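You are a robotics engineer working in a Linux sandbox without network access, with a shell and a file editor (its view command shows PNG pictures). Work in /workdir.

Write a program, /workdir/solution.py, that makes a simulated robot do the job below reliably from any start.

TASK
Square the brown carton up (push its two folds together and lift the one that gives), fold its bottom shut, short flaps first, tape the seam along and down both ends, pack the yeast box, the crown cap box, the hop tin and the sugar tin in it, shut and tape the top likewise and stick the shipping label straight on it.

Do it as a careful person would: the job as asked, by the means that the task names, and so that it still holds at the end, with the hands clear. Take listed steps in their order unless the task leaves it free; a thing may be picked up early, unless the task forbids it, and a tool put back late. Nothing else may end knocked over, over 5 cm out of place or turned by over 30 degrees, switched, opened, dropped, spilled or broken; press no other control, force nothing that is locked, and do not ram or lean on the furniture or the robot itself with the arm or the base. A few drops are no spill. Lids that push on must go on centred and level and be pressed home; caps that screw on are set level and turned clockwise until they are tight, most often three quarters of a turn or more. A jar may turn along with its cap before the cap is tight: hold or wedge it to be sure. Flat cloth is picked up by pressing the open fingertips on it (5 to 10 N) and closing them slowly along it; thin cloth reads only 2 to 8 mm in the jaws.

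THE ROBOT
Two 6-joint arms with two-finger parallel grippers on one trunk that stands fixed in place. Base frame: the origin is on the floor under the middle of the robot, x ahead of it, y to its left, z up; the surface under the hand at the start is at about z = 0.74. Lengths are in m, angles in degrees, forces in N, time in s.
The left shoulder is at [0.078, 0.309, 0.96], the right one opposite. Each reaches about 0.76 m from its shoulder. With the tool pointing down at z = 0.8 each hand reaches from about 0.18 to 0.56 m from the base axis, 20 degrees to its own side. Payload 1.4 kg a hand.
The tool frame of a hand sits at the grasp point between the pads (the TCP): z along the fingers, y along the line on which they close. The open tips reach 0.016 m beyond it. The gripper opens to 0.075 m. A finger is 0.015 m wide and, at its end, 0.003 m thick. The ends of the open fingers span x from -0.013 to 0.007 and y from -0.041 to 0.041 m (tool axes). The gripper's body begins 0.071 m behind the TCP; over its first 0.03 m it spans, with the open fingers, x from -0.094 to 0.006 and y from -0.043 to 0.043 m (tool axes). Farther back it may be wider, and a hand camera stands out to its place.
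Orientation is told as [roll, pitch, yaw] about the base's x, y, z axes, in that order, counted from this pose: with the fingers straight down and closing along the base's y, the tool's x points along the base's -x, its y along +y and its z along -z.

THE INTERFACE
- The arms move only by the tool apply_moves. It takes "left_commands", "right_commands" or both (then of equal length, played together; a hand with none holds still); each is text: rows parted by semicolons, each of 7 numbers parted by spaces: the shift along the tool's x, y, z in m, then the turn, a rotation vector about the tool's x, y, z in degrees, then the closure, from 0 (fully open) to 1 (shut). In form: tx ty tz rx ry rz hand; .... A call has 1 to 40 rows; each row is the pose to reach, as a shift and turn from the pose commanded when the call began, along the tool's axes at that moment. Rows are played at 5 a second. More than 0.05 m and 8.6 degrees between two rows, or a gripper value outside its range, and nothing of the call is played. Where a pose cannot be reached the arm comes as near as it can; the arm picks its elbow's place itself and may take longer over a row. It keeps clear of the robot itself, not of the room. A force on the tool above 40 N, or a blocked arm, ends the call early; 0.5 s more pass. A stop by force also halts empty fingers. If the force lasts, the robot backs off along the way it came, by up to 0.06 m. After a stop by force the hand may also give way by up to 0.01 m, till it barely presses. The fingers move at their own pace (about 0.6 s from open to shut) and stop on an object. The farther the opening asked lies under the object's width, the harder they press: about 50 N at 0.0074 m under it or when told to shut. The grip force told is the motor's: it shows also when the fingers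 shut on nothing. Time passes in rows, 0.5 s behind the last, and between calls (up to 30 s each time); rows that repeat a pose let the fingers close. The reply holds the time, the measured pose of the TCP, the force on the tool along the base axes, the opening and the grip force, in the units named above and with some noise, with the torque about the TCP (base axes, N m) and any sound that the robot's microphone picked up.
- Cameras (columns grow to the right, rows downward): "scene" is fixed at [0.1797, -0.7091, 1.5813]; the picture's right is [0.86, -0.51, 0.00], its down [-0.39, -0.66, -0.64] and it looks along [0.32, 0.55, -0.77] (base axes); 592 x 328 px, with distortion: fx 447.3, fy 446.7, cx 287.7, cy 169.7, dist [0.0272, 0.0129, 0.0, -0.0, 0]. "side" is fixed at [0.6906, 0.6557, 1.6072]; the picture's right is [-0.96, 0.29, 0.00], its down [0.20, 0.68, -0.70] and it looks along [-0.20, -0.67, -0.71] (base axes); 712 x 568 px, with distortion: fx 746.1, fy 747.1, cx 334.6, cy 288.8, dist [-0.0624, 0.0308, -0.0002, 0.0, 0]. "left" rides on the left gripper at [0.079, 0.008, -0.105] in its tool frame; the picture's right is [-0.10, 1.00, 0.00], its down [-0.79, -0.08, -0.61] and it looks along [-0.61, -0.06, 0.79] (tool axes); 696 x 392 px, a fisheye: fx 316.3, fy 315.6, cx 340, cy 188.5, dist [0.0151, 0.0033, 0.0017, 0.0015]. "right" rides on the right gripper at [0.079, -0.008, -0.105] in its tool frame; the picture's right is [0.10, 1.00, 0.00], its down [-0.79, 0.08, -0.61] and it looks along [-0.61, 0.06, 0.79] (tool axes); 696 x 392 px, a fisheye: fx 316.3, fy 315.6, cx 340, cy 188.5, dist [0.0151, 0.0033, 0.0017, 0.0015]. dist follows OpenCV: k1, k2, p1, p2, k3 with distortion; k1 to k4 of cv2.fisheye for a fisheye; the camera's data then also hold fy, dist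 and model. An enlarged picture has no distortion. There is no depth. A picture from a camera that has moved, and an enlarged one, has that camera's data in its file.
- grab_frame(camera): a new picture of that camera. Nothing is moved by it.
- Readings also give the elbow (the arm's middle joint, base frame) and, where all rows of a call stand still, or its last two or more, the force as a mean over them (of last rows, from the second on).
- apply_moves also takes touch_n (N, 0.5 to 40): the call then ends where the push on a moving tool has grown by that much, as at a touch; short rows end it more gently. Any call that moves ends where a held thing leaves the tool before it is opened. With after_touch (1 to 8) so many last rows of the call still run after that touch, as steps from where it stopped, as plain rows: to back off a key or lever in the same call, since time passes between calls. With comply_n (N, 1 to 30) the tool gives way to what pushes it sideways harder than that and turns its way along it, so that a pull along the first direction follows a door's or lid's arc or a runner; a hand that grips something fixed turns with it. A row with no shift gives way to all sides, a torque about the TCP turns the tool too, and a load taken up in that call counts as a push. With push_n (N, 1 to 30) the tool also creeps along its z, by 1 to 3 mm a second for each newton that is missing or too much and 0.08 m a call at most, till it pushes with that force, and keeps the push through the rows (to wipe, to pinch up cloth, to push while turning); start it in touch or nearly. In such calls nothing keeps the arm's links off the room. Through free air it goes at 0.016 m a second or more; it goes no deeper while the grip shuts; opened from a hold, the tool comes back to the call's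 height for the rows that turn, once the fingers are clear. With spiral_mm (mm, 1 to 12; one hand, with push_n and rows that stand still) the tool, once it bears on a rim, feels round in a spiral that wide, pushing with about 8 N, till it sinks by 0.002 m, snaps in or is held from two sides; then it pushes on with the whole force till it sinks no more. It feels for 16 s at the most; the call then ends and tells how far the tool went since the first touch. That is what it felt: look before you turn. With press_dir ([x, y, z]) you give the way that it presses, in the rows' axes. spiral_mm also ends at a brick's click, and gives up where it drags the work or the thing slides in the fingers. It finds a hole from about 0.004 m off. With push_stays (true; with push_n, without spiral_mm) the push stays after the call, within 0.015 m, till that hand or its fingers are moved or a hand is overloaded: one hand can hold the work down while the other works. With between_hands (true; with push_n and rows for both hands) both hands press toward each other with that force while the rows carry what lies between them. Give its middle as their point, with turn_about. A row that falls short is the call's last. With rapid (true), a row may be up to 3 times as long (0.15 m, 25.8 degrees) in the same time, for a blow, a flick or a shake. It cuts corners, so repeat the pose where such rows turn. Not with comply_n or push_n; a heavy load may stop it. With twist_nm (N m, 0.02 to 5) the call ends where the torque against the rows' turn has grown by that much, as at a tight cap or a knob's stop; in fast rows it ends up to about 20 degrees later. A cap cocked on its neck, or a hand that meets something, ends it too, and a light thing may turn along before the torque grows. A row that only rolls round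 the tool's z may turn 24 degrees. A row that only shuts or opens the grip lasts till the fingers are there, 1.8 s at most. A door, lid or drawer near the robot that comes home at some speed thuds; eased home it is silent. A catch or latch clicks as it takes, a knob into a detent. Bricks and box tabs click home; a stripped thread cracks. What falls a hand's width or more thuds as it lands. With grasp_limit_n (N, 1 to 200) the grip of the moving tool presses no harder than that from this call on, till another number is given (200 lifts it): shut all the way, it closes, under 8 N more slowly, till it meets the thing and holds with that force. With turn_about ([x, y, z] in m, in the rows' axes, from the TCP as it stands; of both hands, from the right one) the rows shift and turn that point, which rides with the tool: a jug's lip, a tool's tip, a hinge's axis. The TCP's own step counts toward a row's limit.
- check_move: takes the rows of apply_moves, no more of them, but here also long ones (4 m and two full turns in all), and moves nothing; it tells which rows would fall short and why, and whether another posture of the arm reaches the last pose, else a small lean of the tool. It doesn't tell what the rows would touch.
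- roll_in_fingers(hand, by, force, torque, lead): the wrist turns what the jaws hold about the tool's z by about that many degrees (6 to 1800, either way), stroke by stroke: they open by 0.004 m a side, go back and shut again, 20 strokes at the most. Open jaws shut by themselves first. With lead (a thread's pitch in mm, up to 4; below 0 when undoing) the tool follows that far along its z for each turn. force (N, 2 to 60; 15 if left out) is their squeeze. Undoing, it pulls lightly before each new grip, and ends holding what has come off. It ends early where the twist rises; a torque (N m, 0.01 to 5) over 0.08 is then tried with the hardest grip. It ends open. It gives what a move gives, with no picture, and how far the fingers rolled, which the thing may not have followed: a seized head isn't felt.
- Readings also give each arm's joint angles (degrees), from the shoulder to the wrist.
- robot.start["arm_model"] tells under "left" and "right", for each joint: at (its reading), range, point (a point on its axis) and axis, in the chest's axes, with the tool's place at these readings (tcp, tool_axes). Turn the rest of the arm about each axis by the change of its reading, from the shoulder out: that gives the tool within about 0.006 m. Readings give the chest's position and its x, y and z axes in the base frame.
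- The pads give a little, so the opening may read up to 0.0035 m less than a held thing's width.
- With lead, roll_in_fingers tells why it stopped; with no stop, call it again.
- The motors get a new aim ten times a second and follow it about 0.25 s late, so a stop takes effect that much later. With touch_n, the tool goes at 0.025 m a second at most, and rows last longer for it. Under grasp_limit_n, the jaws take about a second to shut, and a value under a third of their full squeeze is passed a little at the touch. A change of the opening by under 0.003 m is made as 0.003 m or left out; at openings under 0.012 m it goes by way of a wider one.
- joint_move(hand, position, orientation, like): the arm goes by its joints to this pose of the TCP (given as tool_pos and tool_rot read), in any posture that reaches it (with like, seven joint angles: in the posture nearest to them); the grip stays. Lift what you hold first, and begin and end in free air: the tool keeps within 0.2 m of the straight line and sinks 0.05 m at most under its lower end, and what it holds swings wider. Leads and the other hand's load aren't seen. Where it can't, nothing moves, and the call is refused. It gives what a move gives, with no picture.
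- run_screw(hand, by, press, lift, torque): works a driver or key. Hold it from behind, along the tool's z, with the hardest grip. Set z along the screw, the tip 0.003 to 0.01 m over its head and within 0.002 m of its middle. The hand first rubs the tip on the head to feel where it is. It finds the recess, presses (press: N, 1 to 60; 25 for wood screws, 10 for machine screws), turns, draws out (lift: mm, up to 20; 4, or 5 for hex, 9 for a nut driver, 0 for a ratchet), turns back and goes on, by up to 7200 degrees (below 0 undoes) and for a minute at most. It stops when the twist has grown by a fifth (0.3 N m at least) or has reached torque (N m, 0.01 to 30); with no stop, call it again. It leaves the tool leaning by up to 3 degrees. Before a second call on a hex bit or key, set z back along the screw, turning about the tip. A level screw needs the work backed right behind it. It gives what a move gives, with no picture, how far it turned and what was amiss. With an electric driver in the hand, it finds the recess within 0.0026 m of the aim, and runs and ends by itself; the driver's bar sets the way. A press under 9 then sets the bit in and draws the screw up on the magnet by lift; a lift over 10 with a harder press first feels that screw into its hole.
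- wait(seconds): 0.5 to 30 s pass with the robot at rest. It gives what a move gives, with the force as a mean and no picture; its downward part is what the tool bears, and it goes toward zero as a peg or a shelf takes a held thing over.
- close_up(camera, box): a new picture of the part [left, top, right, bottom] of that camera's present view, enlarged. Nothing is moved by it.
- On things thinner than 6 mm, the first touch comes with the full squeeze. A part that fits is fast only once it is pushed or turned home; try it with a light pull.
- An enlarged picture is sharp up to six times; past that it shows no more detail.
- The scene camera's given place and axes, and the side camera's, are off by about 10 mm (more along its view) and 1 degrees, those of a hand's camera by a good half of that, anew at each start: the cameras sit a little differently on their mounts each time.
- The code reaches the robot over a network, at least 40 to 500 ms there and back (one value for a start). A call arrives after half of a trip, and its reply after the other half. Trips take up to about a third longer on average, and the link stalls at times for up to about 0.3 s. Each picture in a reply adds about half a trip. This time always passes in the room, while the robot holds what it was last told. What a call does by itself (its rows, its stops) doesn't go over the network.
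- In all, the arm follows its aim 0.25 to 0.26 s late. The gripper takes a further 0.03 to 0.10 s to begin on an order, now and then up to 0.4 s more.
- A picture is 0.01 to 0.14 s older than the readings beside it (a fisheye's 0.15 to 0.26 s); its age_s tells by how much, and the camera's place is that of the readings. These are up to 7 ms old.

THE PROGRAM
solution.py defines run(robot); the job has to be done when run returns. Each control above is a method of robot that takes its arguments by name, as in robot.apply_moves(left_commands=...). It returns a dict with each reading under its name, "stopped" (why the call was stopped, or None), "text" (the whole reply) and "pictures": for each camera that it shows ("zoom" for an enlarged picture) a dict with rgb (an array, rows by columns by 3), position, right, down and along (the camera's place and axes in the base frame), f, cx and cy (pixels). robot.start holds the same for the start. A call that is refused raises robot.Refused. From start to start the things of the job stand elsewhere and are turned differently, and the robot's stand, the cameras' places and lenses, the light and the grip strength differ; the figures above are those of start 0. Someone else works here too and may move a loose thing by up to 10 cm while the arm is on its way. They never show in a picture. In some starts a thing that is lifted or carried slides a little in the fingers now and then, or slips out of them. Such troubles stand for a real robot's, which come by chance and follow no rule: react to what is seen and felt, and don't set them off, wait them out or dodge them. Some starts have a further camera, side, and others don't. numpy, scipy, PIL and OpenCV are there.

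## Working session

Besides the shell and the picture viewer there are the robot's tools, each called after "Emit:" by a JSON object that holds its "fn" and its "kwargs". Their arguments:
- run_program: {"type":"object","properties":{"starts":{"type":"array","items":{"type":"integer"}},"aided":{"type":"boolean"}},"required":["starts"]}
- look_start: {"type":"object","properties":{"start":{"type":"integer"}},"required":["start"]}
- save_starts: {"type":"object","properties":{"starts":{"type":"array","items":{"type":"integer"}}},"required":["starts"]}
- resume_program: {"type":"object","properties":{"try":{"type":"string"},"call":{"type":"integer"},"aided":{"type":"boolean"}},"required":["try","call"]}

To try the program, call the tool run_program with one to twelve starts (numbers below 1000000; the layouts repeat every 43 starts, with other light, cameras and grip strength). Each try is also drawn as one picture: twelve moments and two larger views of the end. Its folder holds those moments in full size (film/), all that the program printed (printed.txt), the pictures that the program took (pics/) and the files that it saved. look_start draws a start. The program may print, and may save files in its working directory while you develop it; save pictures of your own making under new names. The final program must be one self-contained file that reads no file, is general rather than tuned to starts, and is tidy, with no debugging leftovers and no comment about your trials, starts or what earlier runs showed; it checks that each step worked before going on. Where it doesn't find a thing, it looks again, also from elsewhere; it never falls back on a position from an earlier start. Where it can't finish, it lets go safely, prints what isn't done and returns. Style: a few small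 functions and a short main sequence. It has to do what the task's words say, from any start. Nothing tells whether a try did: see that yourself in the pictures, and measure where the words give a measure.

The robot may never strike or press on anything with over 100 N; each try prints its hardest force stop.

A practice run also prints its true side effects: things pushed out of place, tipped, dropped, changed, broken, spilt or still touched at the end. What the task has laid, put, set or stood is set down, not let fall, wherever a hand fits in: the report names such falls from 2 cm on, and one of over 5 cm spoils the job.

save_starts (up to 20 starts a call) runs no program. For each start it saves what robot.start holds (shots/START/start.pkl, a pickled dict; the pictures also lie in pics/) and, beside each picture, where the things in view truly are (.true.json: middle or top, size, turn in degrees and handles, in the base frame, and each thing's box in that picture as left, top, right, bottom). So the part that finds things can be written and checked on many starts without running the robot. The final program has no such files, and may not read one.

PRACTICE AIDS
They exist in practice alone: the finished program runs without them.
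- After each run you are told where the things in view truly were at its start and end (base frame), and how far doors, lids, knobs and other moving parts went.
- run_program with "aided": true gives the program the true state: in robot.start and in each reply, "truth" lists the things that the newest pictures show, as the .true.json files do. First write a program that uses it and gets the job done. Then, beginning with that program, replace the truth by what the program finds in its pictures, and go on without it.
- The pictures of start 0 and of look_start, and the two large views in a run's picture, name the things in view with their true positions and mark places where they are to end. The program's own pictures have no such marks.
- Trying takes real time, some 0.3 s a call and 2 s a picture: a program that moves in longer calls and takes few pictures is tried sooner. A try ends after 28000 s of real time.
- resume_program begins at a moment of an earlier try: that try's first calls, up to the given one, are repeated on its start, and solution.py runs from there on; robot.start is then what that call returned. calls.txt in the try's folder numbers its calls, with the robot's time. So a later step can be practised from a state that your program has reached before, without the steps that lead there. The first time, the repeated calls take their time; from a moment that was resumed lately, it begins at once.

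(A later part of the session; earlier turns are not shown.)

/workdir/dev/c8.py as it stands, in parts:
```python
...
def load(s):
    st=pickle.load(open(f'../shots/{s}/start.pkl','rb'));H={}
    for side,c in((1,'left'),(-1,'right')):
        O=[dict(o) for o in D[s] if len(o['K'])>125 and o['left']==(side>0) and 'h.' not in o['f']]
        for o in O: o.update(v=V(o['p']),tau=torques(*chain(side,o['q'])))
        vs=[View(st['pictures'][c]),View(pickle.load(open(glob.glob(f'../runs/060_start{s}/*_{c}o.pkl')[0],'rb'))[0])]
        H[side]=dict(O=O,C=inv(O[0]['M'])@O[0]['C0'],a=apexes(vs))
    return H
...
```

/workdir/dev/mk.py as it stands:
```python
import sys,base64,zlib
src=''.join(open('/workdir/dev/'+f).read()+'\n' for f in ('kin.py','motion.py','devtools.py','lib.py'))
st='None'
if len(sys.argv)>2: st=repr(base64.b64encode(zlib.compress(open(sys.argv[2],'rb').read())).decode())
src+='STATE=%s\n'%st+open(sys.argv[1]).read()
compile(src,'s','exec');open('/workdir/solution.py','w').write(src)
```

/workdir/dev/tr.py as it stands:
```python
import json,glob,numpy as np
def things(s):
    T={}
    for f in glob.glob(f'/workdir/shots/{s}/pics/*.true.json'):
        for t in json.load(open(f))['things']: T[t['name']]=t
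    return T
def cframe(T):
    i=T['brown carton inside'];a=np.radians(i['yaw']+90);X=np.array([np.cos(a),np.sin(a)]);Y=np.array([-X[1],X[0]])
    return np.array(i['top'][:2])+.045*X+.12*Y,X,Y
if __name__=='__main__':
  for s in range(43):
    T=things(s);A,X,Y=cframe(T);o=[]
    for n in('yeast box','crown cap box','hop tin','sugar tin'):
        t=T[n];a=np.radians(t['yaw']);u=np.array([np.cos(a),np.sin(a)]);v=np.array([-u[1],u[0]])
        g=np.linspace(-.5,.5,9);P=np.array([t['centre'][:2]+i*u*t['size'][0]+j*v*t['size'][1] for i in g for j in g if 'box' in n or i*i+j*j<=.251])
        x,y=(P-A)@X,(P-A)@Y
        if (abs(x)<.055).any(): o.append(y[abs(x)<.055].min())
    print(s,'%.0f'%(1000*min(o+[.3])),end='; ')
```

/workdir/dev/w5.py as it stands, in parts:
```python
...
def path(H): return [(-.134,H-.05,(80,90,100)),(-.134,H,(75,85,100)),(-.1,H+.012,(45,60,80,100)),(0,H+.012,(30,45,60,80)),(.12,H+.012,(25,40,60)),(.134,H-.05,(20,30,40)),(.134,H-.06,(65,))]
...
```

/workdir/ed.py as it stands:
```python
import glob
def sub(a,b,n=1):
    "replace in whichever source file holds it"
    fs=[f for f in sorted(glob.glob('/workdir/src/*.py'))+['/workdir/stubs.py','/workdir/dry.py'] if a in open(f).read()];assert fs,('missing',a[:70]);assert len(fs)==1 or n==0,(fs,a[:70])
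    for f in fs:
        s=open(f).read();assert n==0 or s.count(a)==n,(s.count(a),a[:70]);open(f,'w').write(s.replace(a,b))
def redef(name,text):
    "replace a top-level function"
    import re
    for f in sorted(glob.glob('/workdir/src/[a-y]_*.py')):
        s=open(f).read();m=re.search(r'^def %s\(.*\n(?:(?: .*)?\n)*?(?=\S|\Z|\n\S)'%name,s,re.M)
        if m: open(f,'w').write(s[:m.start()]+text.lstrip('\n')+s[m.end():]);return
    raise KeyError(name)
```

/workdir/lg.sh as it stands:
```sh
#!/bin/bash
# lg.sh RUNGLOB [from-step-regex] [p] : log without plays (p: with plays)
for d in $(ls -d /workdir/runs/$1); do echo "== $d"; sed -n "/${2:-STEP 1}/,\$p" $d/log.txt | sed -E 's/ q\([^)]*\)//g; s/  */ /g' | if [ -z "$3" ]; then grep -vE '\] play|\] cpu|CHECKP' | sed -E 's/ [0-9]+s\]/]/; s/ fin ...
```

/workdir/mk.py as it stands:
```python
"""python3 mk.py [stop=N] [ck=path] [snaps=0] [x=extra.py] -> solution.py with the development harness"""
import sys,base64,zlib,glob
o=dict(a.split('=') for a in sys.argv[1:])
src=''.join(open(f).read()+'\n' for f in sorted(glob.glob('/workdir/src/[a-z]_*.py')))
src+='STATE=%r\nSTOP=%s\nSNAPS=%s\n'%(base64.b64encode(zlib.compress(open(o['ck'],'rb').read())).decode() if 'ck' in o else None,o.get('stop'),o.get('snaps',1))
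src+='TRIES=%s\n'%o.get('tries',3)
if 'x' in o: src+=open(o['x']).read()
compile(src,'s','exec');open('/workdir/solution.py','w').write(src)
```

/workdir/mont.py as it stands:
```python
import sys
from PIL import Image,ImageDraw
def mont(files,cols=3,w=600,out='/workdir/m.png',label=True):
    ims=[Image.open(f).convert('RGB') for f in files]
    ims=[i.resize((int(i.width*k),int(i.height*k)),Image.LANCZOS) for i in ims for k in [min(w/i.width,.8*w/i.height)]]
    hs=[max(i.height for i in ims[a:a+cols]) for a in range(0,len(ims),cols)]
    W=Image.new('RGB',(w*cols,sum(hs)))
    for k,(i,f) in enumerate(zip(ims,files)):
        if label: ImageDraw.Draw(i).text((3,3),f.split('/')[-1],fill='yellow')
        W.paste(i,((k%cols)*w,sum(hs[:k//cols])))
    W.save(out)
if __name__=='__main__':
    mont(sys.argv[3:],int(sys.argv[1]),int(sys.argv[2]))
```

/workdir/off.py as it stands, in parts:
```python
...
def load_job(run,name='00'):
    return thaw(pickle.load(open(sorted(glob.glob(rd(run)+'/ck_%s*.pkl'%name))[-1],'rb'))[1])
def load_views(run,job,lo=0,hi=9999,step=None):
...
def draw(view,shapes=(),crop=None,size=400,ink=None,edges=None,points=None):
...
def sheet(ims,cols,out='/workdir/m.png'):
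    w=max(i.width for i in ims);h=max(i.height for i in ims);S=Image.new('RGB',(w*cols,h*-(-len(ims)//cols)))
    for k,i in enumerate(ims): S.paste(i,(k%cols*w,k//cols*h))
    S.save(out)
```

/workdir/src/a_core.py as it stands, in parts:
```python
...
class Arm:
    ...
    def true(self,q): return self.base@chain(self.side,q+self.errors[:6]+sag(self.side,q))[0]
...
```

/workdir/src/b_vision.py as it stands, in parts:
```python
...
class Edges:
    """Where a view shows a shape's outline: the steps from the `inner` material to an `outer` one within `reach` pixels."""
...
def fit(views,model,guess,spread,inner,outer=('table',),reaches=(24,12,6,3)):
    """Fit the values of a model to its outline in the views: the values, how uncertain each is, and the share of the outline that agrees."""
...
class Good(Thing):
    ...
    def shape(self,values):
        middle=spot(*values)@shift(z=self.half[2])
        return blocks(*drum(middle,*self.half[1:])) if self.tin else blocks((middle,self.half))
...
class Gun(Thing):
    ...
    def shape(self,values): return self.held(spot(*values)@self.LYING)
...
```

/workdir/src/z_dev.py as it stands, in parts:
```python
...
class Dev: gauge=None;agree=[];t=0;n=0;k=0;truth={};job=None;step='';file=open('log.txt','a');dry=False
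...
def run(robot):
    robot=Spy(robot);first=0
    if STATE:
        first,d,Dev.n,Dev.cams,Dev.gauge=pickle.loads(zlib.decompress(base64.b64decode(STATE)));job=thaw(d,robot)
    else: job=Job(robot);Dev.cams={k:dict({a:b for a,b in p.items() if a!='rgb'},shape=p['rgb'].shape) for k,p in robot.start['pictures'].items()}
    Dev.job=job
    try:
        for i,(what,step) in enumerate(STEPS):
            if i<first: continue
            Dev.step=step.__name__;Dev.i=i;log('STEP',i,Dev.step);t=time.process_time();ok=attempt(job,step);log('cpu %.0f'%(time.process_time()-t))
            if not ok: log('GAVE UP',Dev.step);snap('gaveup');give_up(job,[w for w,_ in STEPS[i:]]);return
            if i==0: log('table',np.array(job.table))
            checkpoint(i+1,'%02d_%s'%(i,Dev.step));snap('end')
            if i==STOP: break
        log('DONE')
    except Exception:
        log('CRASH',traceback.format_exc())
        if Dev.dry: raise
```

```bash
cd /workdir; ./lg.sh '066_*' 'STEP 11' p | tail -20; cd runs/066_start12; python3 ../../mont.py 2 700 s*trouble* v351_left.png
```

```text
== /workdir/runs/066_start12
[348 0s] STEP 11 fold_long_flaps
[349 658s] play 8 L (293 258 1067) e(3 -1 -3) 0deg F(1 -1 0) g74.7 R (289 -258 1068) e(-1 2 -2) 0deg F(0 0 -2) g75.0
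[352 658s] find carton [0.79] 0.79 (395 35) (90 87 -12 101 8 99) moved (1 0) ERR (2 2) -0 bbf90 btf-16 bw92 ftf-16 lbf90 ltf96 lw88 rtf96 rw88
[352 658s] turn left (30 77 179) [-0.643 0.103 -0.759]
[353 661s] play 8 L (322 67 924) e(4 0 5) 1deg F(3 0 2) g63.6
[354 663s] play 3 {'grasp_limit_n': 200} L (319 67 920) e(1 1 1) 0deg F(-2 1 -1) g0.0
[354 663s] TROUBLE a long flap was missed
[355 663s] snap s355_fold_long_flaps_trouble bbf90 btf-17 bw92 fbf90 ftf-16 lbf90 ltf96 lw88 rtf96 rw88
[355 663s] cpu 0
[355 663s] GAVE UP fold_long_flaps
[356 663s] snap s356_fold_long_flaps_gaveup bbf90 btf-17 bw92 fbf90 ftf-16 lbf90 ltf96 lw88 rtf96 rw88Traceback (most recent call last):
  File "/workdir/runs/066_start12/../../mont.py", line 13, in <module>
    mont(sys.argv[3:],int(sys.argv[1]),int(sys.argv[2]))
    ~~~~^^^^^^^^^^^^^^^^^^^^^^^^^^^^^^^^^^^^^^^^^^^^^^^^
  File "/workdir/runs/066_start12/../../mont.py", line 4, in mont
    ims=[Image.open(f).convert('RGB') for f in files]
         ~~~~~~~~~~^^^
    fp = builtins.open(filename, "rb")
FileNotFoundError: [Errno 2] No such file or directory: 'v351_left.png'
```

View /workdir/m.png

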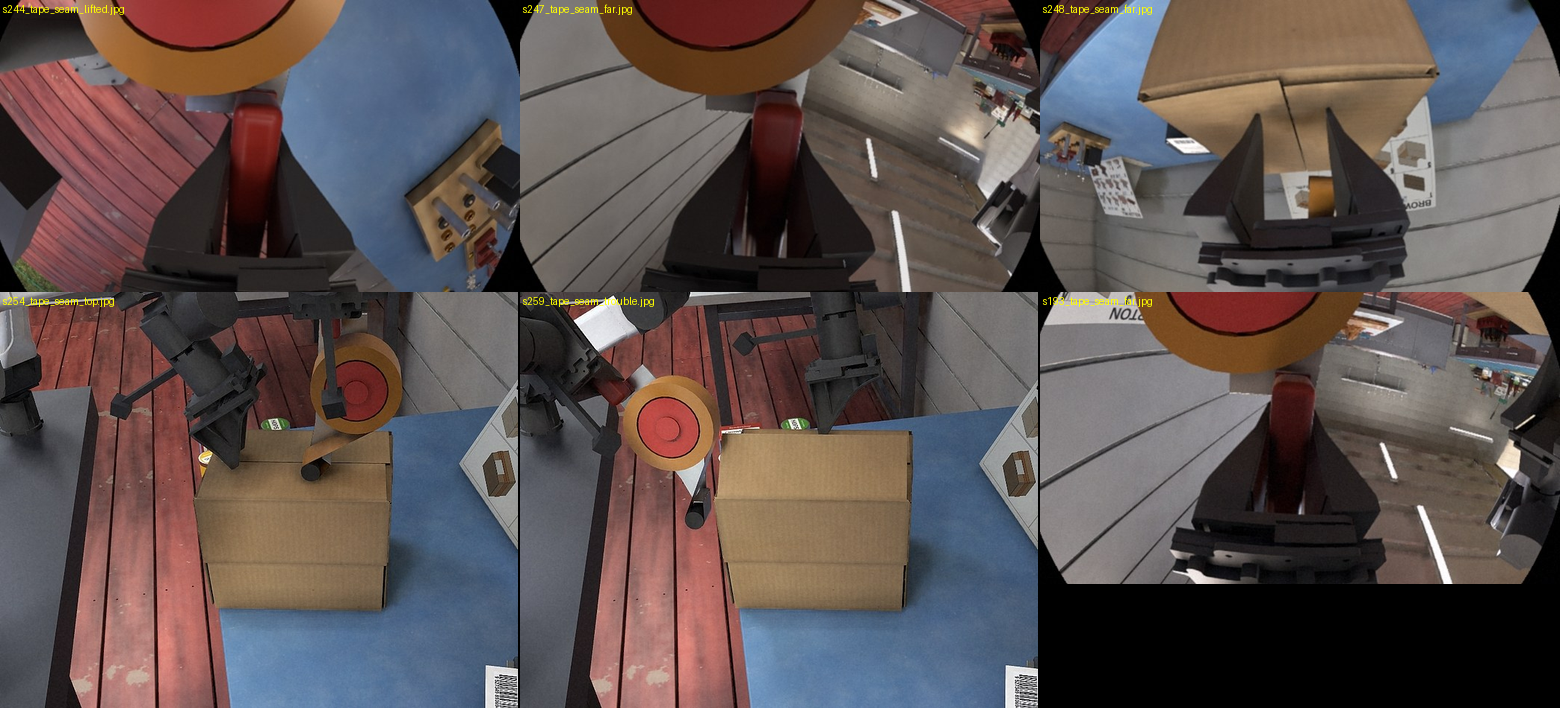

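```bash
cd /workdir; cat > /tmp/t2.py <<'E'
import sys;sys.path.insert(0,'/workdir')
from off import *
job=load_job('065_start12','10');V=load_views('066_start12',job);c=job.carton;print(c.values)
ims=[]
for guess in(c.values,np.r_[c.values[:4],-16,96,-16,96]):
    x,u,a=fit(V,c.shape,guess,c.spread,c.inner,c.outer,c.reaches);print(x,u,a)
    ims+=[draw(v,[c.shape(x)],(np.r_[x[:2],.82],.22),520,edges=Edges(v,c.shape(x),c.inner,c.outer,7)) for v in V]
sheet(ims,3)
E
python3 /tmp/t2.py
```

```text
[  0.394   0.036  89.852  86.316 -12.434  95.      6.353  95.   ]
[  0.395   0.035  89.52   87.148 -12.116 101.208   7.75   99.379] [ 0.     0.001  0.196  0.526  0.552 11.63   2.08  11.695] 0.7928692699490663
[  0.395   0.036  89.672  87.777 -11.927 104.099 -18.186 102.082] [ 0.     0.001  0.184  0.478  0.537 11.554  0.412 11.495] 0.7937007874015748
```

View /workdir/m.png

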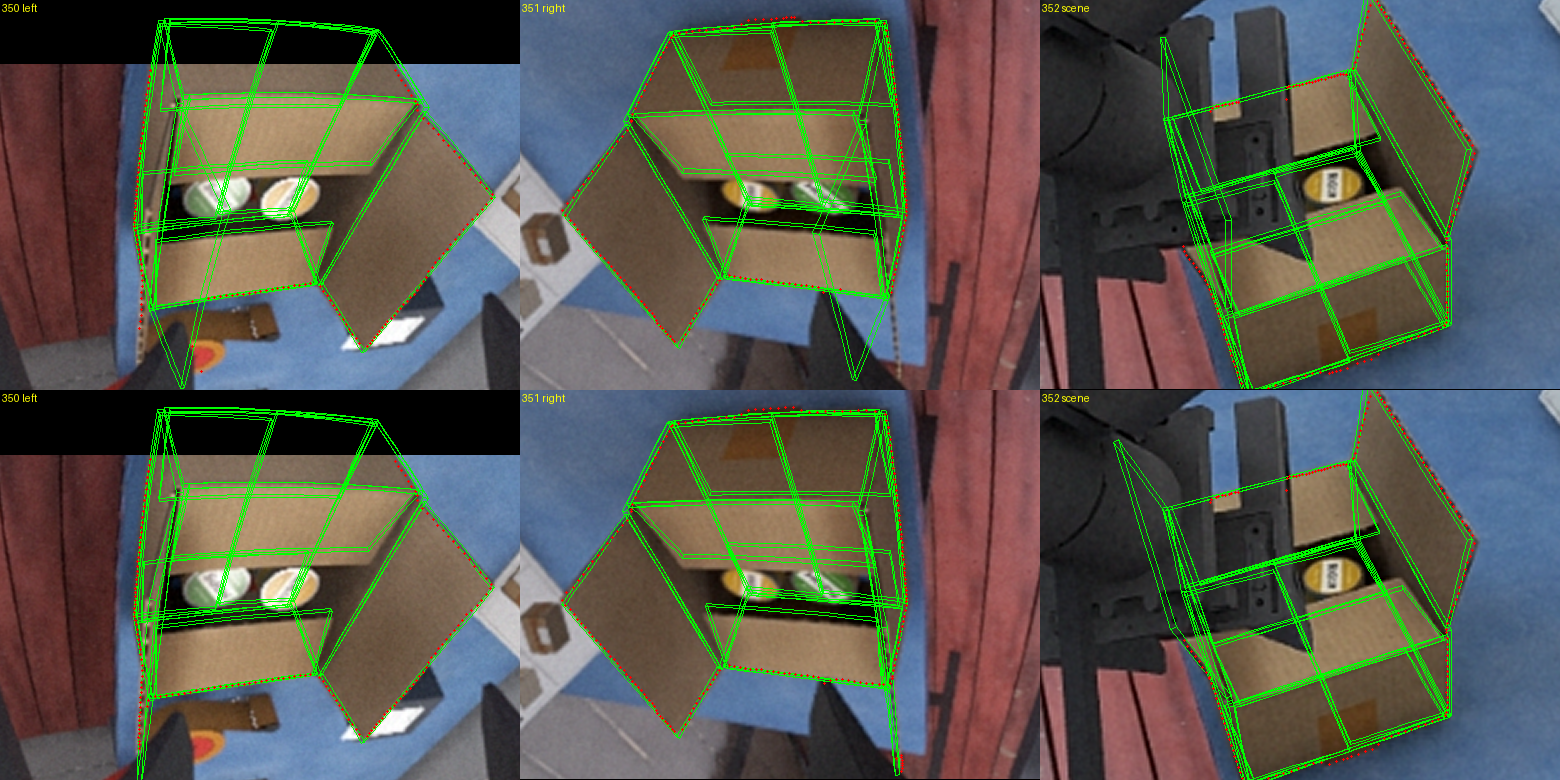

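```bash
cd /workdir; python3 - <<'E'
from ed import *
sub("    Dev.job=job\n    try:","    Dev.job=job;globals().get('PATCH',lambda job:0)(job)\n    try:")
E
echo "def PATCH(job): job.carton.values[[4,6]]=-16" > /tmp/p.py; python3 mk.py ck=runs/065_start12/ck_10_fold_short_flaps.pkl tries=1 x=/tmp/p.py
```

```text
(no output)
```

Emit:
{"fn": "resume_program", "kwargs": {"try": "065_start12", "call": 348, "aided": true}}

```text
start 12: the program ran to its end; ended at 840 s after 100 calls; force stops 1, the hardest at 40 N; side effects: kit label is still touched; picture: runs/067_start12/film.png
truly, at the start (base frame, m): brown carton middle [0.48, 0.075, 0.742], turned -90.0 degrees; yeast box middle [0.378, 0.305, 0.755], turned -171.0 degrees; brown carton inside top [0.435, 0.075, 0.828], turned -90.0 degrees; crown cap box middle [0.385, 0.469, 0.76], turned -155.0 degrees; hop tin middle [0.682, 0.282, 0.76], turned -85.0 degrees; sugar tin middle [0.568, 0.294, 0.759], turned 86.0 degrees; shipping label middle [0.665, -0.28, 0.815], turned -90.0 degrees; brown carton back bottom flap middle [0.386, -0.095, 0.752], turned to 0.0 degrees (shut 90.0, open 0.0); brown carton right bottom flap middle [0.39, -0.13, 0.745], turned to -0.0 degrees (shut 90.0, open 0.0); brown carton front bottom flap middle [0.386, 0.075, 0.742], turned to 0.0 degrees (shut 90.0, open 0.0); brown carton left bottom flap middle [0.39, 0.11, 0.749], turned to 0.0 degrees (shut 90.0, open 0.0); brown carton back wall middle [0.48, -0.095, 0.752], turned to 178.0 degrees (shut 90.0, open 0.0); brown carton left wall middle [0.48, 0.11, 0.749], turned to 2.0 degrees (shut 90.0, open 0.0); brown carton right wall middle [0.48, -0.13, 0.745], turned to 2.0 degrees (shut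 90.0, open 0.0); brown carton back top flap middle [0.574, -0.095, 0.752], turned to 0.0 degrees (shut 90.0, open 0.0); brown carton left top flap middle [0.57, 0.11, 0.749], turned to 0.0 degrees (shut 90.0, open 0.0)
truly, at the end (base frame, m): brown carton middle [0.468, 0.101, 0.792], turned -22.0 degrees; yeast box middle [0.427, -0.014, 0.762], turned 158.0 degrees; crown cap box middle [0.454, 0.046, 0.765], turned 158.0 degrees; hop tin middle [0.427, -0.012, 0.797], turned -166.0 degrees; sugar tin middle [0.451, 0.046, 0.804], turned -41.0 degrees; shipping label middle [0.669, -0.278, 0.826], turned -88.0 degrees; label feeder middle [0.691, -0.28, 0.777], turned -90.0 degrees; red tape gun middle [0.5, -0.401, 0.769], turned 5.0 degrees; brown carton right wall middle [0.552, -0.027, 0.792], turned to 87.7 degrees (shut 90.0, open 0.0); brown carton right top flap middle [0.512, -0.012, 0.835], turned to 95.4 degrees (shut 90.0, open 0.0); brown carton back wall middle [0.41, -0.063, 0.792], turned to 92.3 degrees (shut 90.0, open 0.0); brown carton right bottom flap middle [0.511, -0.012, 0.745], turned to 89.7 degrees (shut 90.0, open 0.0); brown carton back top flap middle [0.426, -0.023, 0.843], turned to 90.2 degrees (shut 90.0, open 0.0); brown carton back bottom flap middle [0.426, -0.023, 0.742], turned to 90.0 degrees (shut 90.0, open 0.0); cheek panel middle [0.545, -0.645, 0.805], turned -90.0 degrees; brown carton front top flap middle [0.452, 0.061, 0.843], turned to 90.4 degrees (shut 90.0, open 0.0)
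truly, parts that move: brown carton back bottom flap turns from 90 (shut) to 0 (open) degrees: 0 at the start, 0 to 90 on the way, 90 at the end; brown carton right bottom flap turns from 90 (shut) to 0 (open) degrees: -0 at the start, -0 to 89.8 on the way, 89.7 at the end; brown carton front bottom flap turns from 90 (shut) to 0 (open) degrees: 0 at the start, 0 to 90.1 on the way, 90 at the end; brown carton left bottom flap turns from 90 (shut) to 0 (open) degrees: 0 at the start, 0 to 89.8 on the way, 89.8 at the end; brown carton back wall turns from 90 (shut) to 0 (open) degrees: 178 at the start, 92.2 to 178 on the way, 92.3 at the end; brown carton left wall turns from 90 (shut) to 0 (open) degrees: 2 at the start, 2 to 87.8 on the way, 87.7 at the end; brown carton right wall turns from 90 (shut) to 0 (open) degrees: 2 at the start, 2 to 87.8 on the way, 87.7 at the end; brown carton back top flap turns from 90 (shut) to 0 (open) degrees: 0 at the start, -16.9 to 90.4 on the way, 90.2 at the end
```

```bash
cd /workdir; ./lg.sh '067_*' 'STEP 11' | tail -70
```

```text
== /workdir/runs/067_start12
[348] STEP 11 fold_long_flaps
[352] carton [0.81] 0.81 (395 35) (90 87 -12 103 -18 101) mv(1 -1) ERR (3 2) -0 btf-16 bw92 ftf-16 lbf90 ltf96 lw88 rbf90 rtf96 rw88
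[352] turn left (30 111 176) [-0.643 -0.242 -0.727]
[360] carton [0.85] 0.85 (440 20) (157 87 -17 103 -19 104) mv(0 -10) ERR (1 4) -1 btf-16 bw92 ftf-16 lbf90 ltf95 lw88 rtf96 rw88
[361] fold [-17, -20] 0.0
[362] fold [-2, -2] 0.0
[363] fold [20, 17] 0.0
[364] fold [43, 39] 0.0
[365] fold [63, 65] 0.0
[367] folded [86, 88]
[368] snap s368_fold_long_flaps_fold btf90 bw92 fbf90 ftf90 ltf95 lw88 rbf90 rtf96 rw88
[373] carton [0.84] 0.84 (439 20) (157 86 56 103 53 103) mv(0 0) ERR (0 4) -1 btf53 bw92 fbf90 ftf53 ltf95 lw88 rtf96 rw88
[375] snap s375_fold_long_flaps_end btf53 bw92 fbf90 ftf53 ltf95 lw88 rtf96 rw88
[375] STEP 12 tape_seam
[378] carton [0.85] 0.85 (439 20) (157 86 56 103 53 103) mv(0 0) ERR (0 4) -1 btf53 bw92 fbf90 ftf53 ltf95 lw88 rtf96 rw88
[382] carton [0.68] 0.68 (436 17) (159 85 93 103 103 106) mv(-3 -4) ERR (-3 0) 1 btf90 bw92 fbf90 ftf90 ltf95 lw88 rbf90 rtf95 rw88
[384] tape gun [0.56] 0.56 (492 -286) (44) mv(0 0) ERR (-1 0) -1 
[387] snap s387_tape_seam_gripped btf90 bw92 fbf90 ftf90 ltf95 lw88 rbf90 rtf96 rw88
[389] snap s389_tape_seam_lifted btf90 bw92 fbf90 ftf90 ltf95 lw88 rbf90 rtf96 rw88
[392] snap s392_tape_seam_far btf90 bw92 fbf90 ftf90 ltf95 lw88 rbf90 rtf96 rw88
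[393] snap s393_tape_seam_far btf90 bw92 fbf90 ftf90 ltf95 lw88 rbf90 rtf96 rw88
[394] roller (-140 2 -41) []
[395] roller (-131 -3 -41) ['rip']
[396] roller (-131 1 -11) ['rip']
[397] roller (-109 -6 14) ['rip']
[398] roller (-58 0 10) ['rip', 'rip']
[399] snap s399_tape_seam_top btf90 bw92 fbf90 ftf90 ltf95 lw88 rbf90 rtf96 rw88
[403] roller (114 1 10) ['rip', 'rip', 'rip', 'rip']
[404] roller (151 0 -13) []
[405] roller (130 -1 -15) []
[407] roller (125 0 -41) ['rip']
[408] snap s408_tape_seam_near btf90 bw92 fbf90 ftf90 ltf95 lw88 rbf90 rtf95 rw88
[409] roller (123 4 -48) []
[410] roller (124 6 -50) ['snap', 'rip', 'snap']
[417] tape gun [0.57] 0.57 (494 -287) (44) mv(2 -1) ERR (-2 1) -0 
[420] carton [0.91] 0.91 (441 17) (159 87 89 103 101 103) mv(5 1) ERR (1 1) 1 bbf90 btf90 bw92 fbf90 ftf90 ltf95 lw88 rtf95
[421] tape [0.215 0.173 0.18 0.165 0.158 0.152 0.137 0.118 0.252 0.232]
[423] snap s423_tape_seam_end bbf90 btf90 bw92 fbf90 ftf90 ltf95 lw88 rtf95
[423] STEP 13 return_gun
[425] tape gun [0.69] 0.69 (494 -285) (44) mv(1 2) ERR (-2 2) 0 
[428] snap s428_return_gun_gripped bbf90 btf90 bw92 fbf90 ftf90 ltf95 lw88 rtf95
[430] snap s430_return_gun_lifted bbf90 btf90 bw92 fbf90 ftf90 ltf95 lw88 rtf95
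[434] tape gun [0.65] 0.67 (645 -436) (5) mv(2 -2) ERR (0 1) -0 
[436] snap s436_return_gun_end btf90 bw92 fbf90 ftf90 ltf95 lw88
[436] STEP 14 stick_label
[440] carton [0.84] 0.84 (439 20) (157 86 103 103 106 102) mv(-1 3) ERR (0 4) -1 bbf90 btf90 bw92 fbf90 ftf90 ltf95 lw88 rtf95 rw88
[440] label (10, 62) 8.0
[443] label [0.88] 0.88 (663 -281) (0) mv(-2 1) ERR (-2 2) 0 
[445] snap s445_stick_label_pinch bbf90 btf90 bw92 ftf90 rbf90 rtf95 rw88
[446] TROUBLE stopped in row 1 (right hand): the force on the tool passed its limit at 40 N (the readings are from after the stop); the commanded pose is now the measured one
[447] snap s447_stick_label_trouble bbf90 btf90 bw92 ftf90 rbf90 rtf95 rw88
[447] GAVE UP stick_label
[448] snap s448_stick_label_gaveup bbf90 btf90 bw92 ftf90 rbf90 rtf95 rw88
```

```bash
cd /workdir; grep -E '^\[(44[0-9]) .*play' runs/067_start12/log.txt | cut -c1-260; cd runs/067_start12; python3 ../../mont.py 3 520 s445* v443_right.png s447*; ls ../058_* | head -30; grep -n "def \|label" ../../dev/e3[0-9].py | tail -30
```

```text
[441 832s]   play 9  L (329 418 998) e(-1 -1 -3) 1deg F(-6 -2 -4) g74.7 q(-25 -2 102 64 82 -23)
[442 834s]   play 9  R (538 -283 872) e(-4 1 -1) 0deg F(-3 -1 3) g33.9 q(5 23 139 -46 84 -91)
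[444 838s]   play 10  R (608 -283 826) e(-1 0 3) 1deg F(-6 1 4) g33.9 q(4 42 121 -47 84 -91)
[446 839s]   play 3 {'grasp_limit_n': 200} R (612 -285 834) e(0 0 0) 0deg F(-4 1 4) g0.3 q(4 42 121 -49 84 -91) stopped in row 1 (right hand): the force on the tool passed its limit at 40 N (the readings are from after the stop); the commanded pose is now the 
calls.txt
ck_a.pkl
film
film.png
log.txt
pics
printed.txt
s01_right.pkl
s01_right.png
s02_side.pkl
s02_side.png
s03_side.pkl
s03_side.png
s04_side.pkl
s04_side.png
s05_side.pkl
s05_side.png
s06_right.pkl
s06_right.png
s07_side.pkl
s07_side.png
s08_right.pkl
s08_right.png
solution.py
../../dev/e30.py:1:def run(robot):
../../dev/e31.py:1:def run(robot):
../../dev/e31.py:3:    def gun(s,z,phi,fs=0,fz=0): return carrying(R,F@gunpose(s,z,phi),GRIPB,F[:3,:3]@(fs,0,fz))
../../dev/e31.py:4:    def tell(c=None):
../../dev/e32.py:1:def run(robot):
../../dev/e32.py:3:    def gun(s,z,phi,fs=0,fz=0): return carrying(R,F@gunpose(s,z,phi),GRIPB,F[:3,:3]@(fs,0,fz))
../../dev/e33.py:1:def run(robot):
../../dev/e33.py:2:    B=begin(robot,STATE);L,R=B.L,B.R;SHOW[:]=['shipping label','label feeder']
../../dev/e33.py:3:    t=truth(zoom('side',(.67,-.28,.80),.09));log(t.get('shipping label'),t.get('label feeder'));zoom('scene',(.67,-.28,.80),.12)
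../../dev/e34.py:1:def run(robot):
../../dev/e34.py:2:    B=begin(robot,STATE);L,R=B.L,B.R;SHOW[:]=['shipping label','label feeder'];H=.1055
../../dev/e34.py:4:    def look(c,cam='side'): zoom(cam,c,.11);log(*extra(B.last))
../../dev/e35.py:1:def run(robot):
../../dev/e35.py:2:    B=begin(robot,STATE);L,R=B.L,B.R;SHOW[:]=['shipping label'];H=.1055;F=B.F
../../dev/e35.py:3:    def look(cam='side'): zoom(cam,at(D,(0,0,.02)),.11);log(at(np.linalg.inv(D),where(R)),*extra(B.last))
```

View /workdir/m.png

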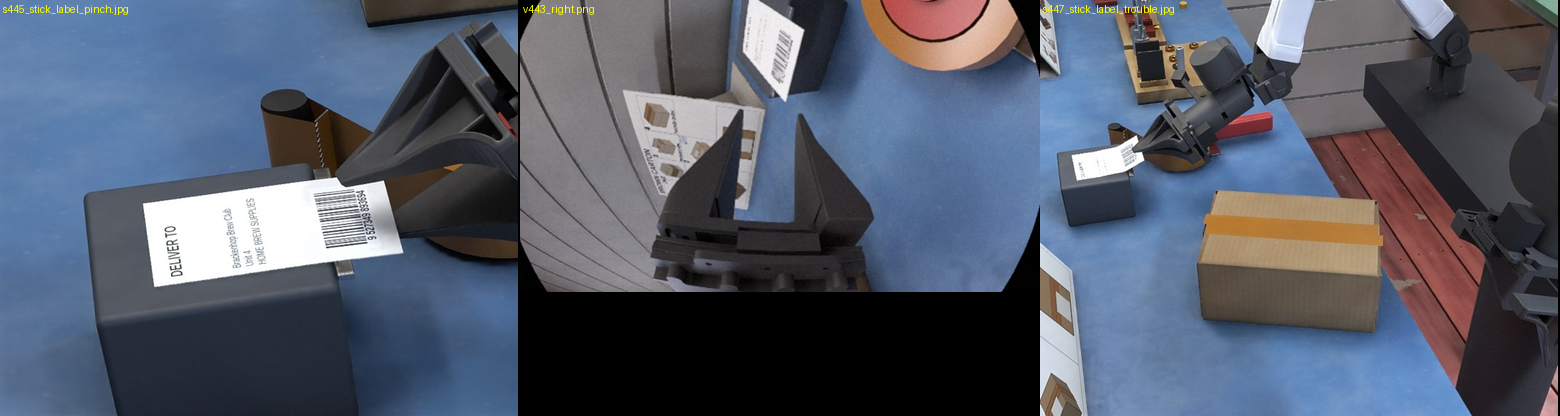

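```bash
cd /workdir; cat dev/e34.py dev/e35.py; cut -c1-250 runs/058_*/log.txt | head -40; python3 - <<'E'
import json,glob
for f in glob.glob('shots/12/*.true.json')+glob.glob('shots/12/pics/*.true.json'):
    for t in (lambda d:d if isinstance(d,list) else d.get('things',d))(json.load(open(f))):
        if 'label' in str(t.get('name')): print(f[-22:],t)
E
```

```text
def run(robot):
    B=begin(robot,STATE);L,R=B.L,B.R;SHOW[:]=['shipping label','label feeder'];H=.1055
    Lb=T((.665,-.28,.815),rot('z',0));G=tip((-.04,0,0),flat(28,90))
    def look(c,cam='side'): zoom(cam,c,.11);log(*extra(B.last))
    B.go({R:[(Lb@shifted(G,(-.1,0,.08)),.55),Lb@shifted(G,(-.04,0,.0))]},hold=1);snap('right')
    B.go({R:Lb@G},v=.05,hold=1);look(at(Lb,(-.03,0,0)))
    B.go({R:(None,1)},hold=3);look(at(Lb,(-.03,0,0)))
    B.go({R:Lb@shifted(G,(-.02,0,.012))},v=.03,hold=1);look(at(Lb,(-.03,0,0)))
    B.go({R:Lb@shifted(G,(-.06,0,.06))},v=.05,hold=1);look(at(Lb,(-.06,0,.04)));snap('right')
    F=square(boxlong(.435,.02,165),165);D=F@T((0,-.044,H),rot('z',180))
    B.go({R:[Lb@shifted(G,(-.1,.05,.14)),D@shifted(G,(0,0,.10))]},hold=1);look(at(D,(0,0,.07)));snap('right')
    checkpoint('a',F=F)
def run(robot):
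    B=begin(robot,STATE);L,R=B.L,B.R;SHOW[:]=['shipping label'];H=.1055;F=B.F
    def look(cam='side'): zoom(cam,at(D,(0,0,.02)),.11);log(at(np.linalg.inv(D),where(R)),*extra(B.last))
    D=F@T((0,-.044,H),rot('z',180));P=lambda x,z:D@tip((x,0,z),flat(28,90))
    B.go({L:T((.35,.45,.98),rot('y',-20)@R0)})
    B.go({R:P(-.02,.08)},hold=1);look()
    B.go({R:P(-.02,.05)},v=.04,hold=1);look()
    B.go({R:[P(-.03,.035),P(-.038,.012)]},v=.04,hold=1);look()
    B.go({R:P(-.038,-.005)},v=.04,hold=2);look()
    B.go({R:[P(-.038,.012),(P(-.038,.016),.85)]},v=.04,hold=3);look()
    B.go({R:P(-.07,.025)},v=.03,hold=1);look()
    B.go({R:P(-.09,.07)},v=.08,hold=1);look()
    Q=lambda x,z,f=0:loaded(R,D@tip((x,0,z),rot('z',55)@rot('y',-10)@R0),(0,0,-f))
    B.go({R:[(Q(.02,.06),1),Q(.02,.02)]});B.go({R:[Q(.02,0),Q(.02,0,8)]},v=.05,hold=2);look()
    B.go({R:[Q(.02,0),Q(.02,.02),Q(-.04,.03),Q(-.04,0),Q(-.04,0,8)]},v=.08,hold=2);look()
    B.go({R:[Q(-.04,0),Q(-.04,.06)]});rest(R);look()
    checkpoint('a')
[482 891s] RESUMED [ 0.  -0.1  0.2] 0.075 [-0.2 -0.2  0.1] 0.0528
[483 895s] play 17  r [ 0.57  -0.279  0.825] err [-2.  1.  2.] 0.1deg F [-1.2  0.3  1.9] gap 0.0339 q [ 10  40 127 -49  99 -85]
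[484 895s]    s01_right bbf 90.0; btf 90.1; bw 92.3; fbf 90.0; ftf 90.4; label feeder [0.691, -0.28, 0.777] y-90.0 t0; ltf 95.6; lw 87.7; rtf 96.3; rw 87.7; shipping label [0.665, -0.28, 0.815] y-90.0 t0
[485 897s] play 5  r [ 0.61  -0.28   0.826] err [-1. -1.  3.] 0.5deg F [ 1.7 -0.3 -2.3] gap 0.0339 q [  9  44 116 -43  98 -86]
[486 897s]    s02_side bbf 90.0; btf 90.1; bw 92.3; fbf 90.0; ftf 90.4; label feeder [0.691, -0.28, 0.777] y-90.0 t0; ltf 95.6; lw 87.7; rtf 96.3; rw 87.7; shipping label [0.665, -0.28, 0.815] y-90.0 t0
[486 897s] 
[487 900s] play 4  r [ 0.613 -0.28   0.837] err [ 2. -1. 14.] 2.4deg F [-5.3  0.4  3.7] gap 0.0003 q [  9  43 116 -43  99 -84]
[488 900s]    s03_side bbf 90.0; btf 90.1; bw 92.3; fbf 90.0; ftf 90.4; label feeder [0.691, -0.28, 0.777] y-90.0 t0; ltf 95.6; lw 87.7; rtf 96.3; rw 87.7; shipping label [0.668, -0.279, 0.824] y-90.0 t0
[488 900s] 
[489 902s] play 5  r [ 0.594 -0.283  0.836] err [ 3. -3.  1.] 1.3deg F [ 1.9  0.5 -0.7] gap 0.0003 q [  9  41 121 -45  99 -85]
[490 902s]    s04_side bbf 90.0; btf 90.1; bw 92.3; fbf 90.0; ftf 90.4; label feeder [0.691, -0.28, 0.777] y-90.0 t0; ltf 95.6; lw 87.7; rtf 96.3; rw 87.7; shipping label [0.645, -0.282, 0.83] y-89.0 t29
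[490 902s] 
[491 905s] play 8  r [ 0.552 -0.281  0.881] err [ 0. -1. -2.] 0.2deg F [-1.8 -0.5 -0.6] gap 0.0003 q [ 10  26 132 -39  99 -85]
[492 905s]    s05_side bbf 90.0; btf 90.1; bw 92.3; fbf 90.0; ftf 90.4; label feeder [0.691, -0.28, 0.777] y-90.0 t0; ltf 95.6; lw 87.7; rtf 96.3; rw 87.7; shipping label [0.6, -0.282, 0.846] y-88.0 t34
[492 905s] 
[493 905s]    s06_right bbf 90.0; btf 90.1; bw 92.3; fbf 90.0; ftf 90.4; label feeder [0.691, -0.28, 0.777] y-90.0 t0; ltf 95.6; lw 87.7; rtf 96.3; rw 87.7; shipping label [0.6, -0.282, 0.846] y-88.0 t34
[494 905s] box [0.435 0.02  0.74 ] 165.0
[495 909s] play 13  r [0.407 0.042 0.957] err [0. 0. 0.] 0.0deg F [-2.3 -7.4 -0.6] gap 0.0003 q [ 63  41  76  38 149 -28] right hand out of reach, approached as far as the arm can: row 12 (row 12: the arm would meet the other arm; short by 0.036 m an
[496 909s]    s07_side bbf 90.0; btf 90.1; bw 92.3; fbf 90.0; ftf 90.4; ltf 95.6; lw 87.7; rtf 96.3; rw 87.7; shipping label [0.453, 0.028, 0.924] y-101.0 t40
[496 909s] right hand out of reach, approached as far as the arm can: row 12 (row 12: the arm would meet the other arm; short by 0.036 m and 2.0 degrees)
[497 909s]    s08_right btf 90.1; bw 92.3; fbf 90.0; ftf 90.4; ltf 95.6; lw 87.7; rtf 96.3; rw 87.7; shipping label [0.453, 0.028, 0.924] y-101.0 t40
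[498 911s] CHECKPOINT a
ics/000_side.true.json {'name': 'shipping label', 'centre': [0.665, -0.28, 0.815], 'size': [0.076, 0.114, 0.0], 'yaw': -90.0, 'tilt': 0, 'foot_top_z': [0.814, 0.816], 'box': [140, 143, 210, 174]}
cs/000_scene.true.json {'name': 'shipping label', 'centre': [0.665, -0.28, 0.815], 'size': [0.076, 0.114, 0.0], 'yaw': -90.0, 'tilt': 0, 'foot_top_z': [0.814, 0.816], 'box': [390, 234, 471, 288]}
cs/000_right.true.json {'name': 'shipping label', 'centre': [0.665, -0.28, 0.815], 'size': [0.076, 0.114, 0.0], 'yaw': -90.0, 'tilt': 0, 'foot_top_z': [0.814, 0.816]}
ics/000_left.true.json {'name': 'shipping label', 'centre': [0.665, -0.28, 0.815], 'size': [0.076, 0.114, 0.0], 'yaw': -90.0, 'tilt': 0, 'foot_top_z': [0.814, 0.816], 'box': [69, 279, 124, 318]}
```

```bash
cd /workdir; python3 mk.py; python3 dry.py 17,20,40,18,19,7,32,33,34 v | grep -E '^start|14stick'; python3 - <<'E'
import pickle,numpy as np
L=pickle.load(open('layouts.pkl','rb'))
print(' | '.join('%d: %.2f %.2f %d g%.2f %.2f'%(s,*L[s]['label'],*L[s]['gun'][:2]) for s in sorted(range(43),key=lambda s:L[s]['label'][0])))
E
```

```text
start 17: 381 calls 715 s 
   14stick_ right clamp -3 #370 0mm [ 0.55 -0.47  0.96] [ -30   21  118  -16   39 -116]
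   14stick_ right limit -9 #374 j4
   14stick_ right TOO FAR -1 #374
start 20: 397 calls 747 s 
   14stick_ right clamp -8 #386 0mm [ 0.59 -0.45  0.96] [ -28   30  106  -13   33 -116]
   14stick_ right limit -4 #390 j4
   14stick_ right TOO FAR -1 #390
start 40: 397 calls 733 s 
   14stick_ right clamp -4 #386 0mm [ 0.51 -0.44  0.96] [ -31   12  130  -19   38 -116]
   14stick_ right limit -9 #390 j4
   14stick_ right TOO FAR -1 #390
start 18: 397 calls 758 s 
   14stick_ right limit -6 #390 j4
start 19: 397 calls 752 s 
   14stick_ right limit -7 #390 j4
start 7: 397 calls 745 s 
   14stick_ right clamp -9 #386 0mm [ 0.55 -0.42  0.96] [ -25   18  118  -10   41 -116]
   14stick_ right limit -8 #390 j4
   14stick_ right TOO FAR -1 #390
start 32: 397 calls 739 s 
   14stick_ right carton -7 #383 3 (15, 9)
   14stick_ right limit -6 #390 j4
   14stick_ right TOO FAR -1 #390
start 33: 389 calls 736 s 
   14stick_ right carton -15 #375 4 (15, 6)
start 34: 397 calls 746 s 
   14stick_ right carton -9 #383 3 (15, 10)
3: 0.52 -0.28 0 g0.49 -0.43 | 30: 0.52 -0.33 0 g0.49 -0.48 | 13: 0.55 -0.45 3 g0.49 -0.58 | 8: 0.56 -0.33 0 g0.49 -0.48 | 22: 0.56 -0.33 0 g0.54 -0.48 | 38: 0.56 -0.33 0 g0.54 -0.48 | 41: 0.56 -0.43 0 g0.54 -0.58 | 2: 0.60 -0.32 -34 g0.54 -0.48 | 33: 0.60 -0.27 -31 g0.54 -0.48 | 25: 0.61 -0.43 -25 g0.49 -0.58 | 11: 0.61 -0.38 0 g0.59 -0.53 | 36: 0.61 -0.48 0 g0.59 -0.63 | 16: 0.64 -0.38 -10 g0.59 -0.53 | 10: 0.64 -0.32 -5 g0.54 -0.53 | 32: 0.64 -0.25 -27 g0.54 -0.53 | 40: 0.64 -0.37 28 g0.54 -0.53 | 23: 0.65 -0.36 16 g0.59 -0.48 | 15: 0.65 -0.33 -30 g0.59 -0.48 | 24: 0.65 -0.48 -8 g0.59 -0.63 | 19: 0.65 -0.44 19 g0.59 -0.58 | 21: 0.66 -0.46 -12 g0.54 -0.63 | 34: 0.66 -0.25 -21 g0.54 -0.48 | 39: 0.66 -0.27 22 g0.54 -0.63 | 5: 0.67 -0.38 0 g0.64 -0.53 | 12: 0.67 -0.28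 0 g0.64 -0.43 | 27: 0.67 -0.43 0 g0.64 -0.58 | 26: 0.67 -0.25 -20 g0.59 -0.48 | 4: 0.67 -0.39 -23 g0.59 -0.53 | 28: 0.67 -0.38 -22 g0.69 -0.58 | 18: 0.68 -0.42 20 g0.54 -0.58 | 0: 0.68 -0.42 19 g0.54 -0.63 | 1: 0.68 -0.27 -23 g0.59 -0.48 | 7: 0.68 -0.34 35 g0.54 -0.48 | 29: 0.68 -0.27 20 g0.59 -0.48 | 35: 0.68 -0.35 -12 g0.64 -0.58 | 17: 0.69 -0.40 27 g0.59 -0.53 | 42: 0.69 -0.41 21 g0.59 -0.63 | 9: 0.71 -0.30 -1 g0.64 -0.48 | 14: 0.72 -0.35 30 g0.64 -0.48 | 20: 0.72 -0.36 37 g0.64 -0.48 | 31: 0.73 -0.32 -16 g0.59 -0.53 | 37: 0.73 -0.25 38 g0.59 -0.43 | 6: 0.80 -0.19 -21 g0.64 -0.43
```

```bash
cd /workdir; ./lg.sh '064_start42' 'STEP 1' p | head -50 | cut -c1-200; cat > /tmp/t3.py <<'E'
import sys;sys.path.insert(0,'/workdir')
from off import *
L=pickle.load(open('/workdir/layouts.pkl','rb'))
R=[]
for s in range(43):
    for g in('yeast box','crown cap box','hop tin','sugar tin'): R.append((np.linalg.norm(L[s][g][:2]-(.06,.3)),np.linalg.norm(L[s][g][:2]-(.06,-.3)),s,g,L[s][g]))
for r in sorted(R,key=lambda r:-r[0])[:10]: print('%.3f %.3f'%r[:2],*r[2:])
E
python3 /tmp/t3.py
```

```text
== /workdir/runs/064_start42
[27 38s] STEP 1 clear_bench
[28 40s] play 4 R (288 -260 1070) e(-1 0 0) 0deg F(2 -1 4) g75.0
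[28 40s] grip crown cap box (0, 0, 0)
[29 42s] play 8 L (309 167 847) e(0 -1 2) 0deg F(-2 1 0) g75.0
[30 42s] find crown cap box [0.87] 0.87 (313 165) (-39) moved (1 0) ERR (0 0) -0 
[31 44s] play 5 L (311 166 776) e(1 -1 1) 1deg F(1 0 0) g75.0
[32 48s] play 6 {'grasp_limit_n': 20} L (310 166 775) e(0 -1 0) 0deg F(0 0 1) g51.2
[33 51s] play 8 L (296 289 823) e(0 0 0) 0deg F(0 2 2) g30.5 stopped in row 7 (left hand): the held thing left the tool; the commanded pose is now the measured one
[33 51s] TROUBLE stopped in row 7 (left hand): the held thing left the tool; the commanded pose is now the measured one
[34 51s] snap s034_clear_bench_trouble bw178 lw2 rw2
[35 55s] play 2 {'touch_n': 10} L (296 289 753) e(1 1 3) 0deg F(2 -1 2) g0.0
[36 57s] play 3 {'grasp_limit_n': 200} L (297 291 753) e(0 1 0) 0deg F(0 -1 0) g15.1 R (289 -261 1070) e(0 0 0) 0deg F(0 1 0) g75.0
[37 60s] play 13 L (296 290 1038) e(0 0 -1) 0deg F(-2 1 -2) g15.1 R (275 -274 1133) e(0 0 -1) 0deg F(-1 -1 -1) g75.0
[40 66s] play 11 L (272 299 1022) e(2 -1 2) 1deg F(2 1 2) g74.8 R (272 -300 1021) e(2 0 1) 1deg F(0 1 -1) g75.0
[43 68s] play 4 L (376 358 1001) e(-3 -1 1) 1deg F(-1 1 0) g74.8 R (378 -364 999) e(-2 -4 -1) 1deg F(-1 0 -1) g75.0
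[46 71s] play 7 L (360 241 1057) e(0 2 -4) 1deg F(0 1 -1) g74.8 R (358 -242 1059) e(-2 -2 -1) 1deg F(0 -1 -1) g75.0
[49 74s] play 7 L (292 259 1070) e(2 -1 -1) 0deg F(1 0 1) g74.8 R (291 -261 1073) e(1 -1 3) 0deg F(1 0 1) g75.0
[52 74s] find carton [0.99] 0.99 (370 -186) (-7 2 0 0 0 0) moved (-1 0) ERR (-1 0) 0 
[52 74s] find tape gun [0.92] 0.92 (593 -640) (4) moved (0 -3) 
[52 74s] find label [0.87] 0.87 (691 -415) (21) moved (-2 2) ERR (2 2) -0 
[52 74s] find yeast box [0.46] 0.46 (430 103) (-25) moved (-2 0) ERR (-3 1) -6 
[52 74s] find crown cap box [0.0, 0.01, 0.06, 0.0, 0.06, 0.0, 0.19] 0.00 0 moved 0 
[52 74s] find hop tin [0.84] 0.84 (609 -153) (0) moved (1 2) ERR (0 0) 78 
[52 74s] find sugar tin [0.94] 0.94 (555 86) (0) moved (0 0) ERR (0 0) 47 
[52 74s] grip crown cap box (0, 0, 0)
[53 80s] play 10 L (312 169 847) e(2 2 2) 0deg F(0 0 0) g74.8
[54 80s] find crown cap box [0.0] 0.56 (313 226) (-22) moved (1 61) ERR (9 -5) 0 
[54 80s] grip crown cap box (0, 0, 0)
[55 83s] play 6 L (310 225 847) e(0 -2 2) 0deg F(0 0 1) g74.8
[56 83s] find crown cap box [0.68] 0.68 (304 231) (-22) moved (-9 5) ERR (0 1) 0 
[57 85s] play 5 L (302 233 777) e(1 0 3) 0deg F(0 -1 0) g74.8
[58 89s] play 6 {'grasp_limit_n': 20} L (302 233 776) e(1 0 1) 0deg F(-1 0 1) g51.2
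[59 91s] play 6 L (290 310 796) e(-1 -1 1) 0deg F(0 0 2) g51.2
[60 92s] play 3 L (293 309 778) e(1 -1 4) 0deg F(0 0 0) g51.2
[61 94s] play 5 {'grasp_limit_n': 200} L (290 310 843) e(-2 0 -2) 0deg F(1 0 -1) g75.0
[62 94s] find crown cap box [0.87] 0.87 (294 309) (0) moved (-1 -1) ERR (0 0) -0 
[62 94s] grip yeast box (0, 0, 0)
[63 97s] play 10 L (427 105 839) e(0 1 5) 0deg F(0 0 1) g75.0
[64 97s] find yeast box [0.67] 0.67 (432 101) (-19) moved (3 -2) ERR (0 -1) 0 
[64 97s] grip yeast box (0, 0, 0)
[65 100s] play 6 L (431 100 839) e(2 -1 4) 0deg F(4 -2 2) g75.0
[66 100s] find yeast box [0.87] 0.87 (433 102) (-18) moved (1 1) ERR (0 0) 1 
[67 102s] play 5 L (430 101 769) e(0 -2 4) 0deg F(0 -1 0) g75.0
[68 106s] play 6 {'grasp_limit_n': 20} L (429 102 765) e(-1 -1 0) 0deg F(0 0 0) g49.0
[69 108s] play 8 L (413 312 788) e(1 1 3) 0deg F(0 -1 1) g49.0
[70 110s] play 3 L (414 310 768) e(1 0 2) 0deg F(0 1 1) g49.0
[71 112s] play 5 {'grasp_limit_n': 200} L (411 309 833) e(-1 -1 -3) 0deg F(-4 1 -1) g75.0
[72 112s] find yeast box [0.87] 0.87 (416 311) (0) moved (1 1) ERR (-2 0) -0 
[72 112s] grip sugar tin (90, 15, 0)
0.721 0.739 28 yeast box [  0.725   0.022 -97.   ]
0.710 0.570 42 hop tin [  0.61   -0.149 -78.   ]
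0.683 0.611 36 hop tin [ 0.629 -0.077 76.   ]
0.678 0.691 35 hop tin [  0.675   0.014 -61.   ]
0.677 0.685 27 hop tin [ 0.671  0.009 14.   ]
0.660 0.711 5 hop tin [  0.674   0.058 -66.   ]
0.630 0.766 20 hop tin [  0.674   0.158 -53.   ]
0.622 0.852 12 hop tin [  0.682   0.282 -85.   ]
0.609 0.743 37 hop tin [0.65  0.151 8.   ]
0.607 0.597 34 hop tin [  0.582  -0.01  139.   ]
```

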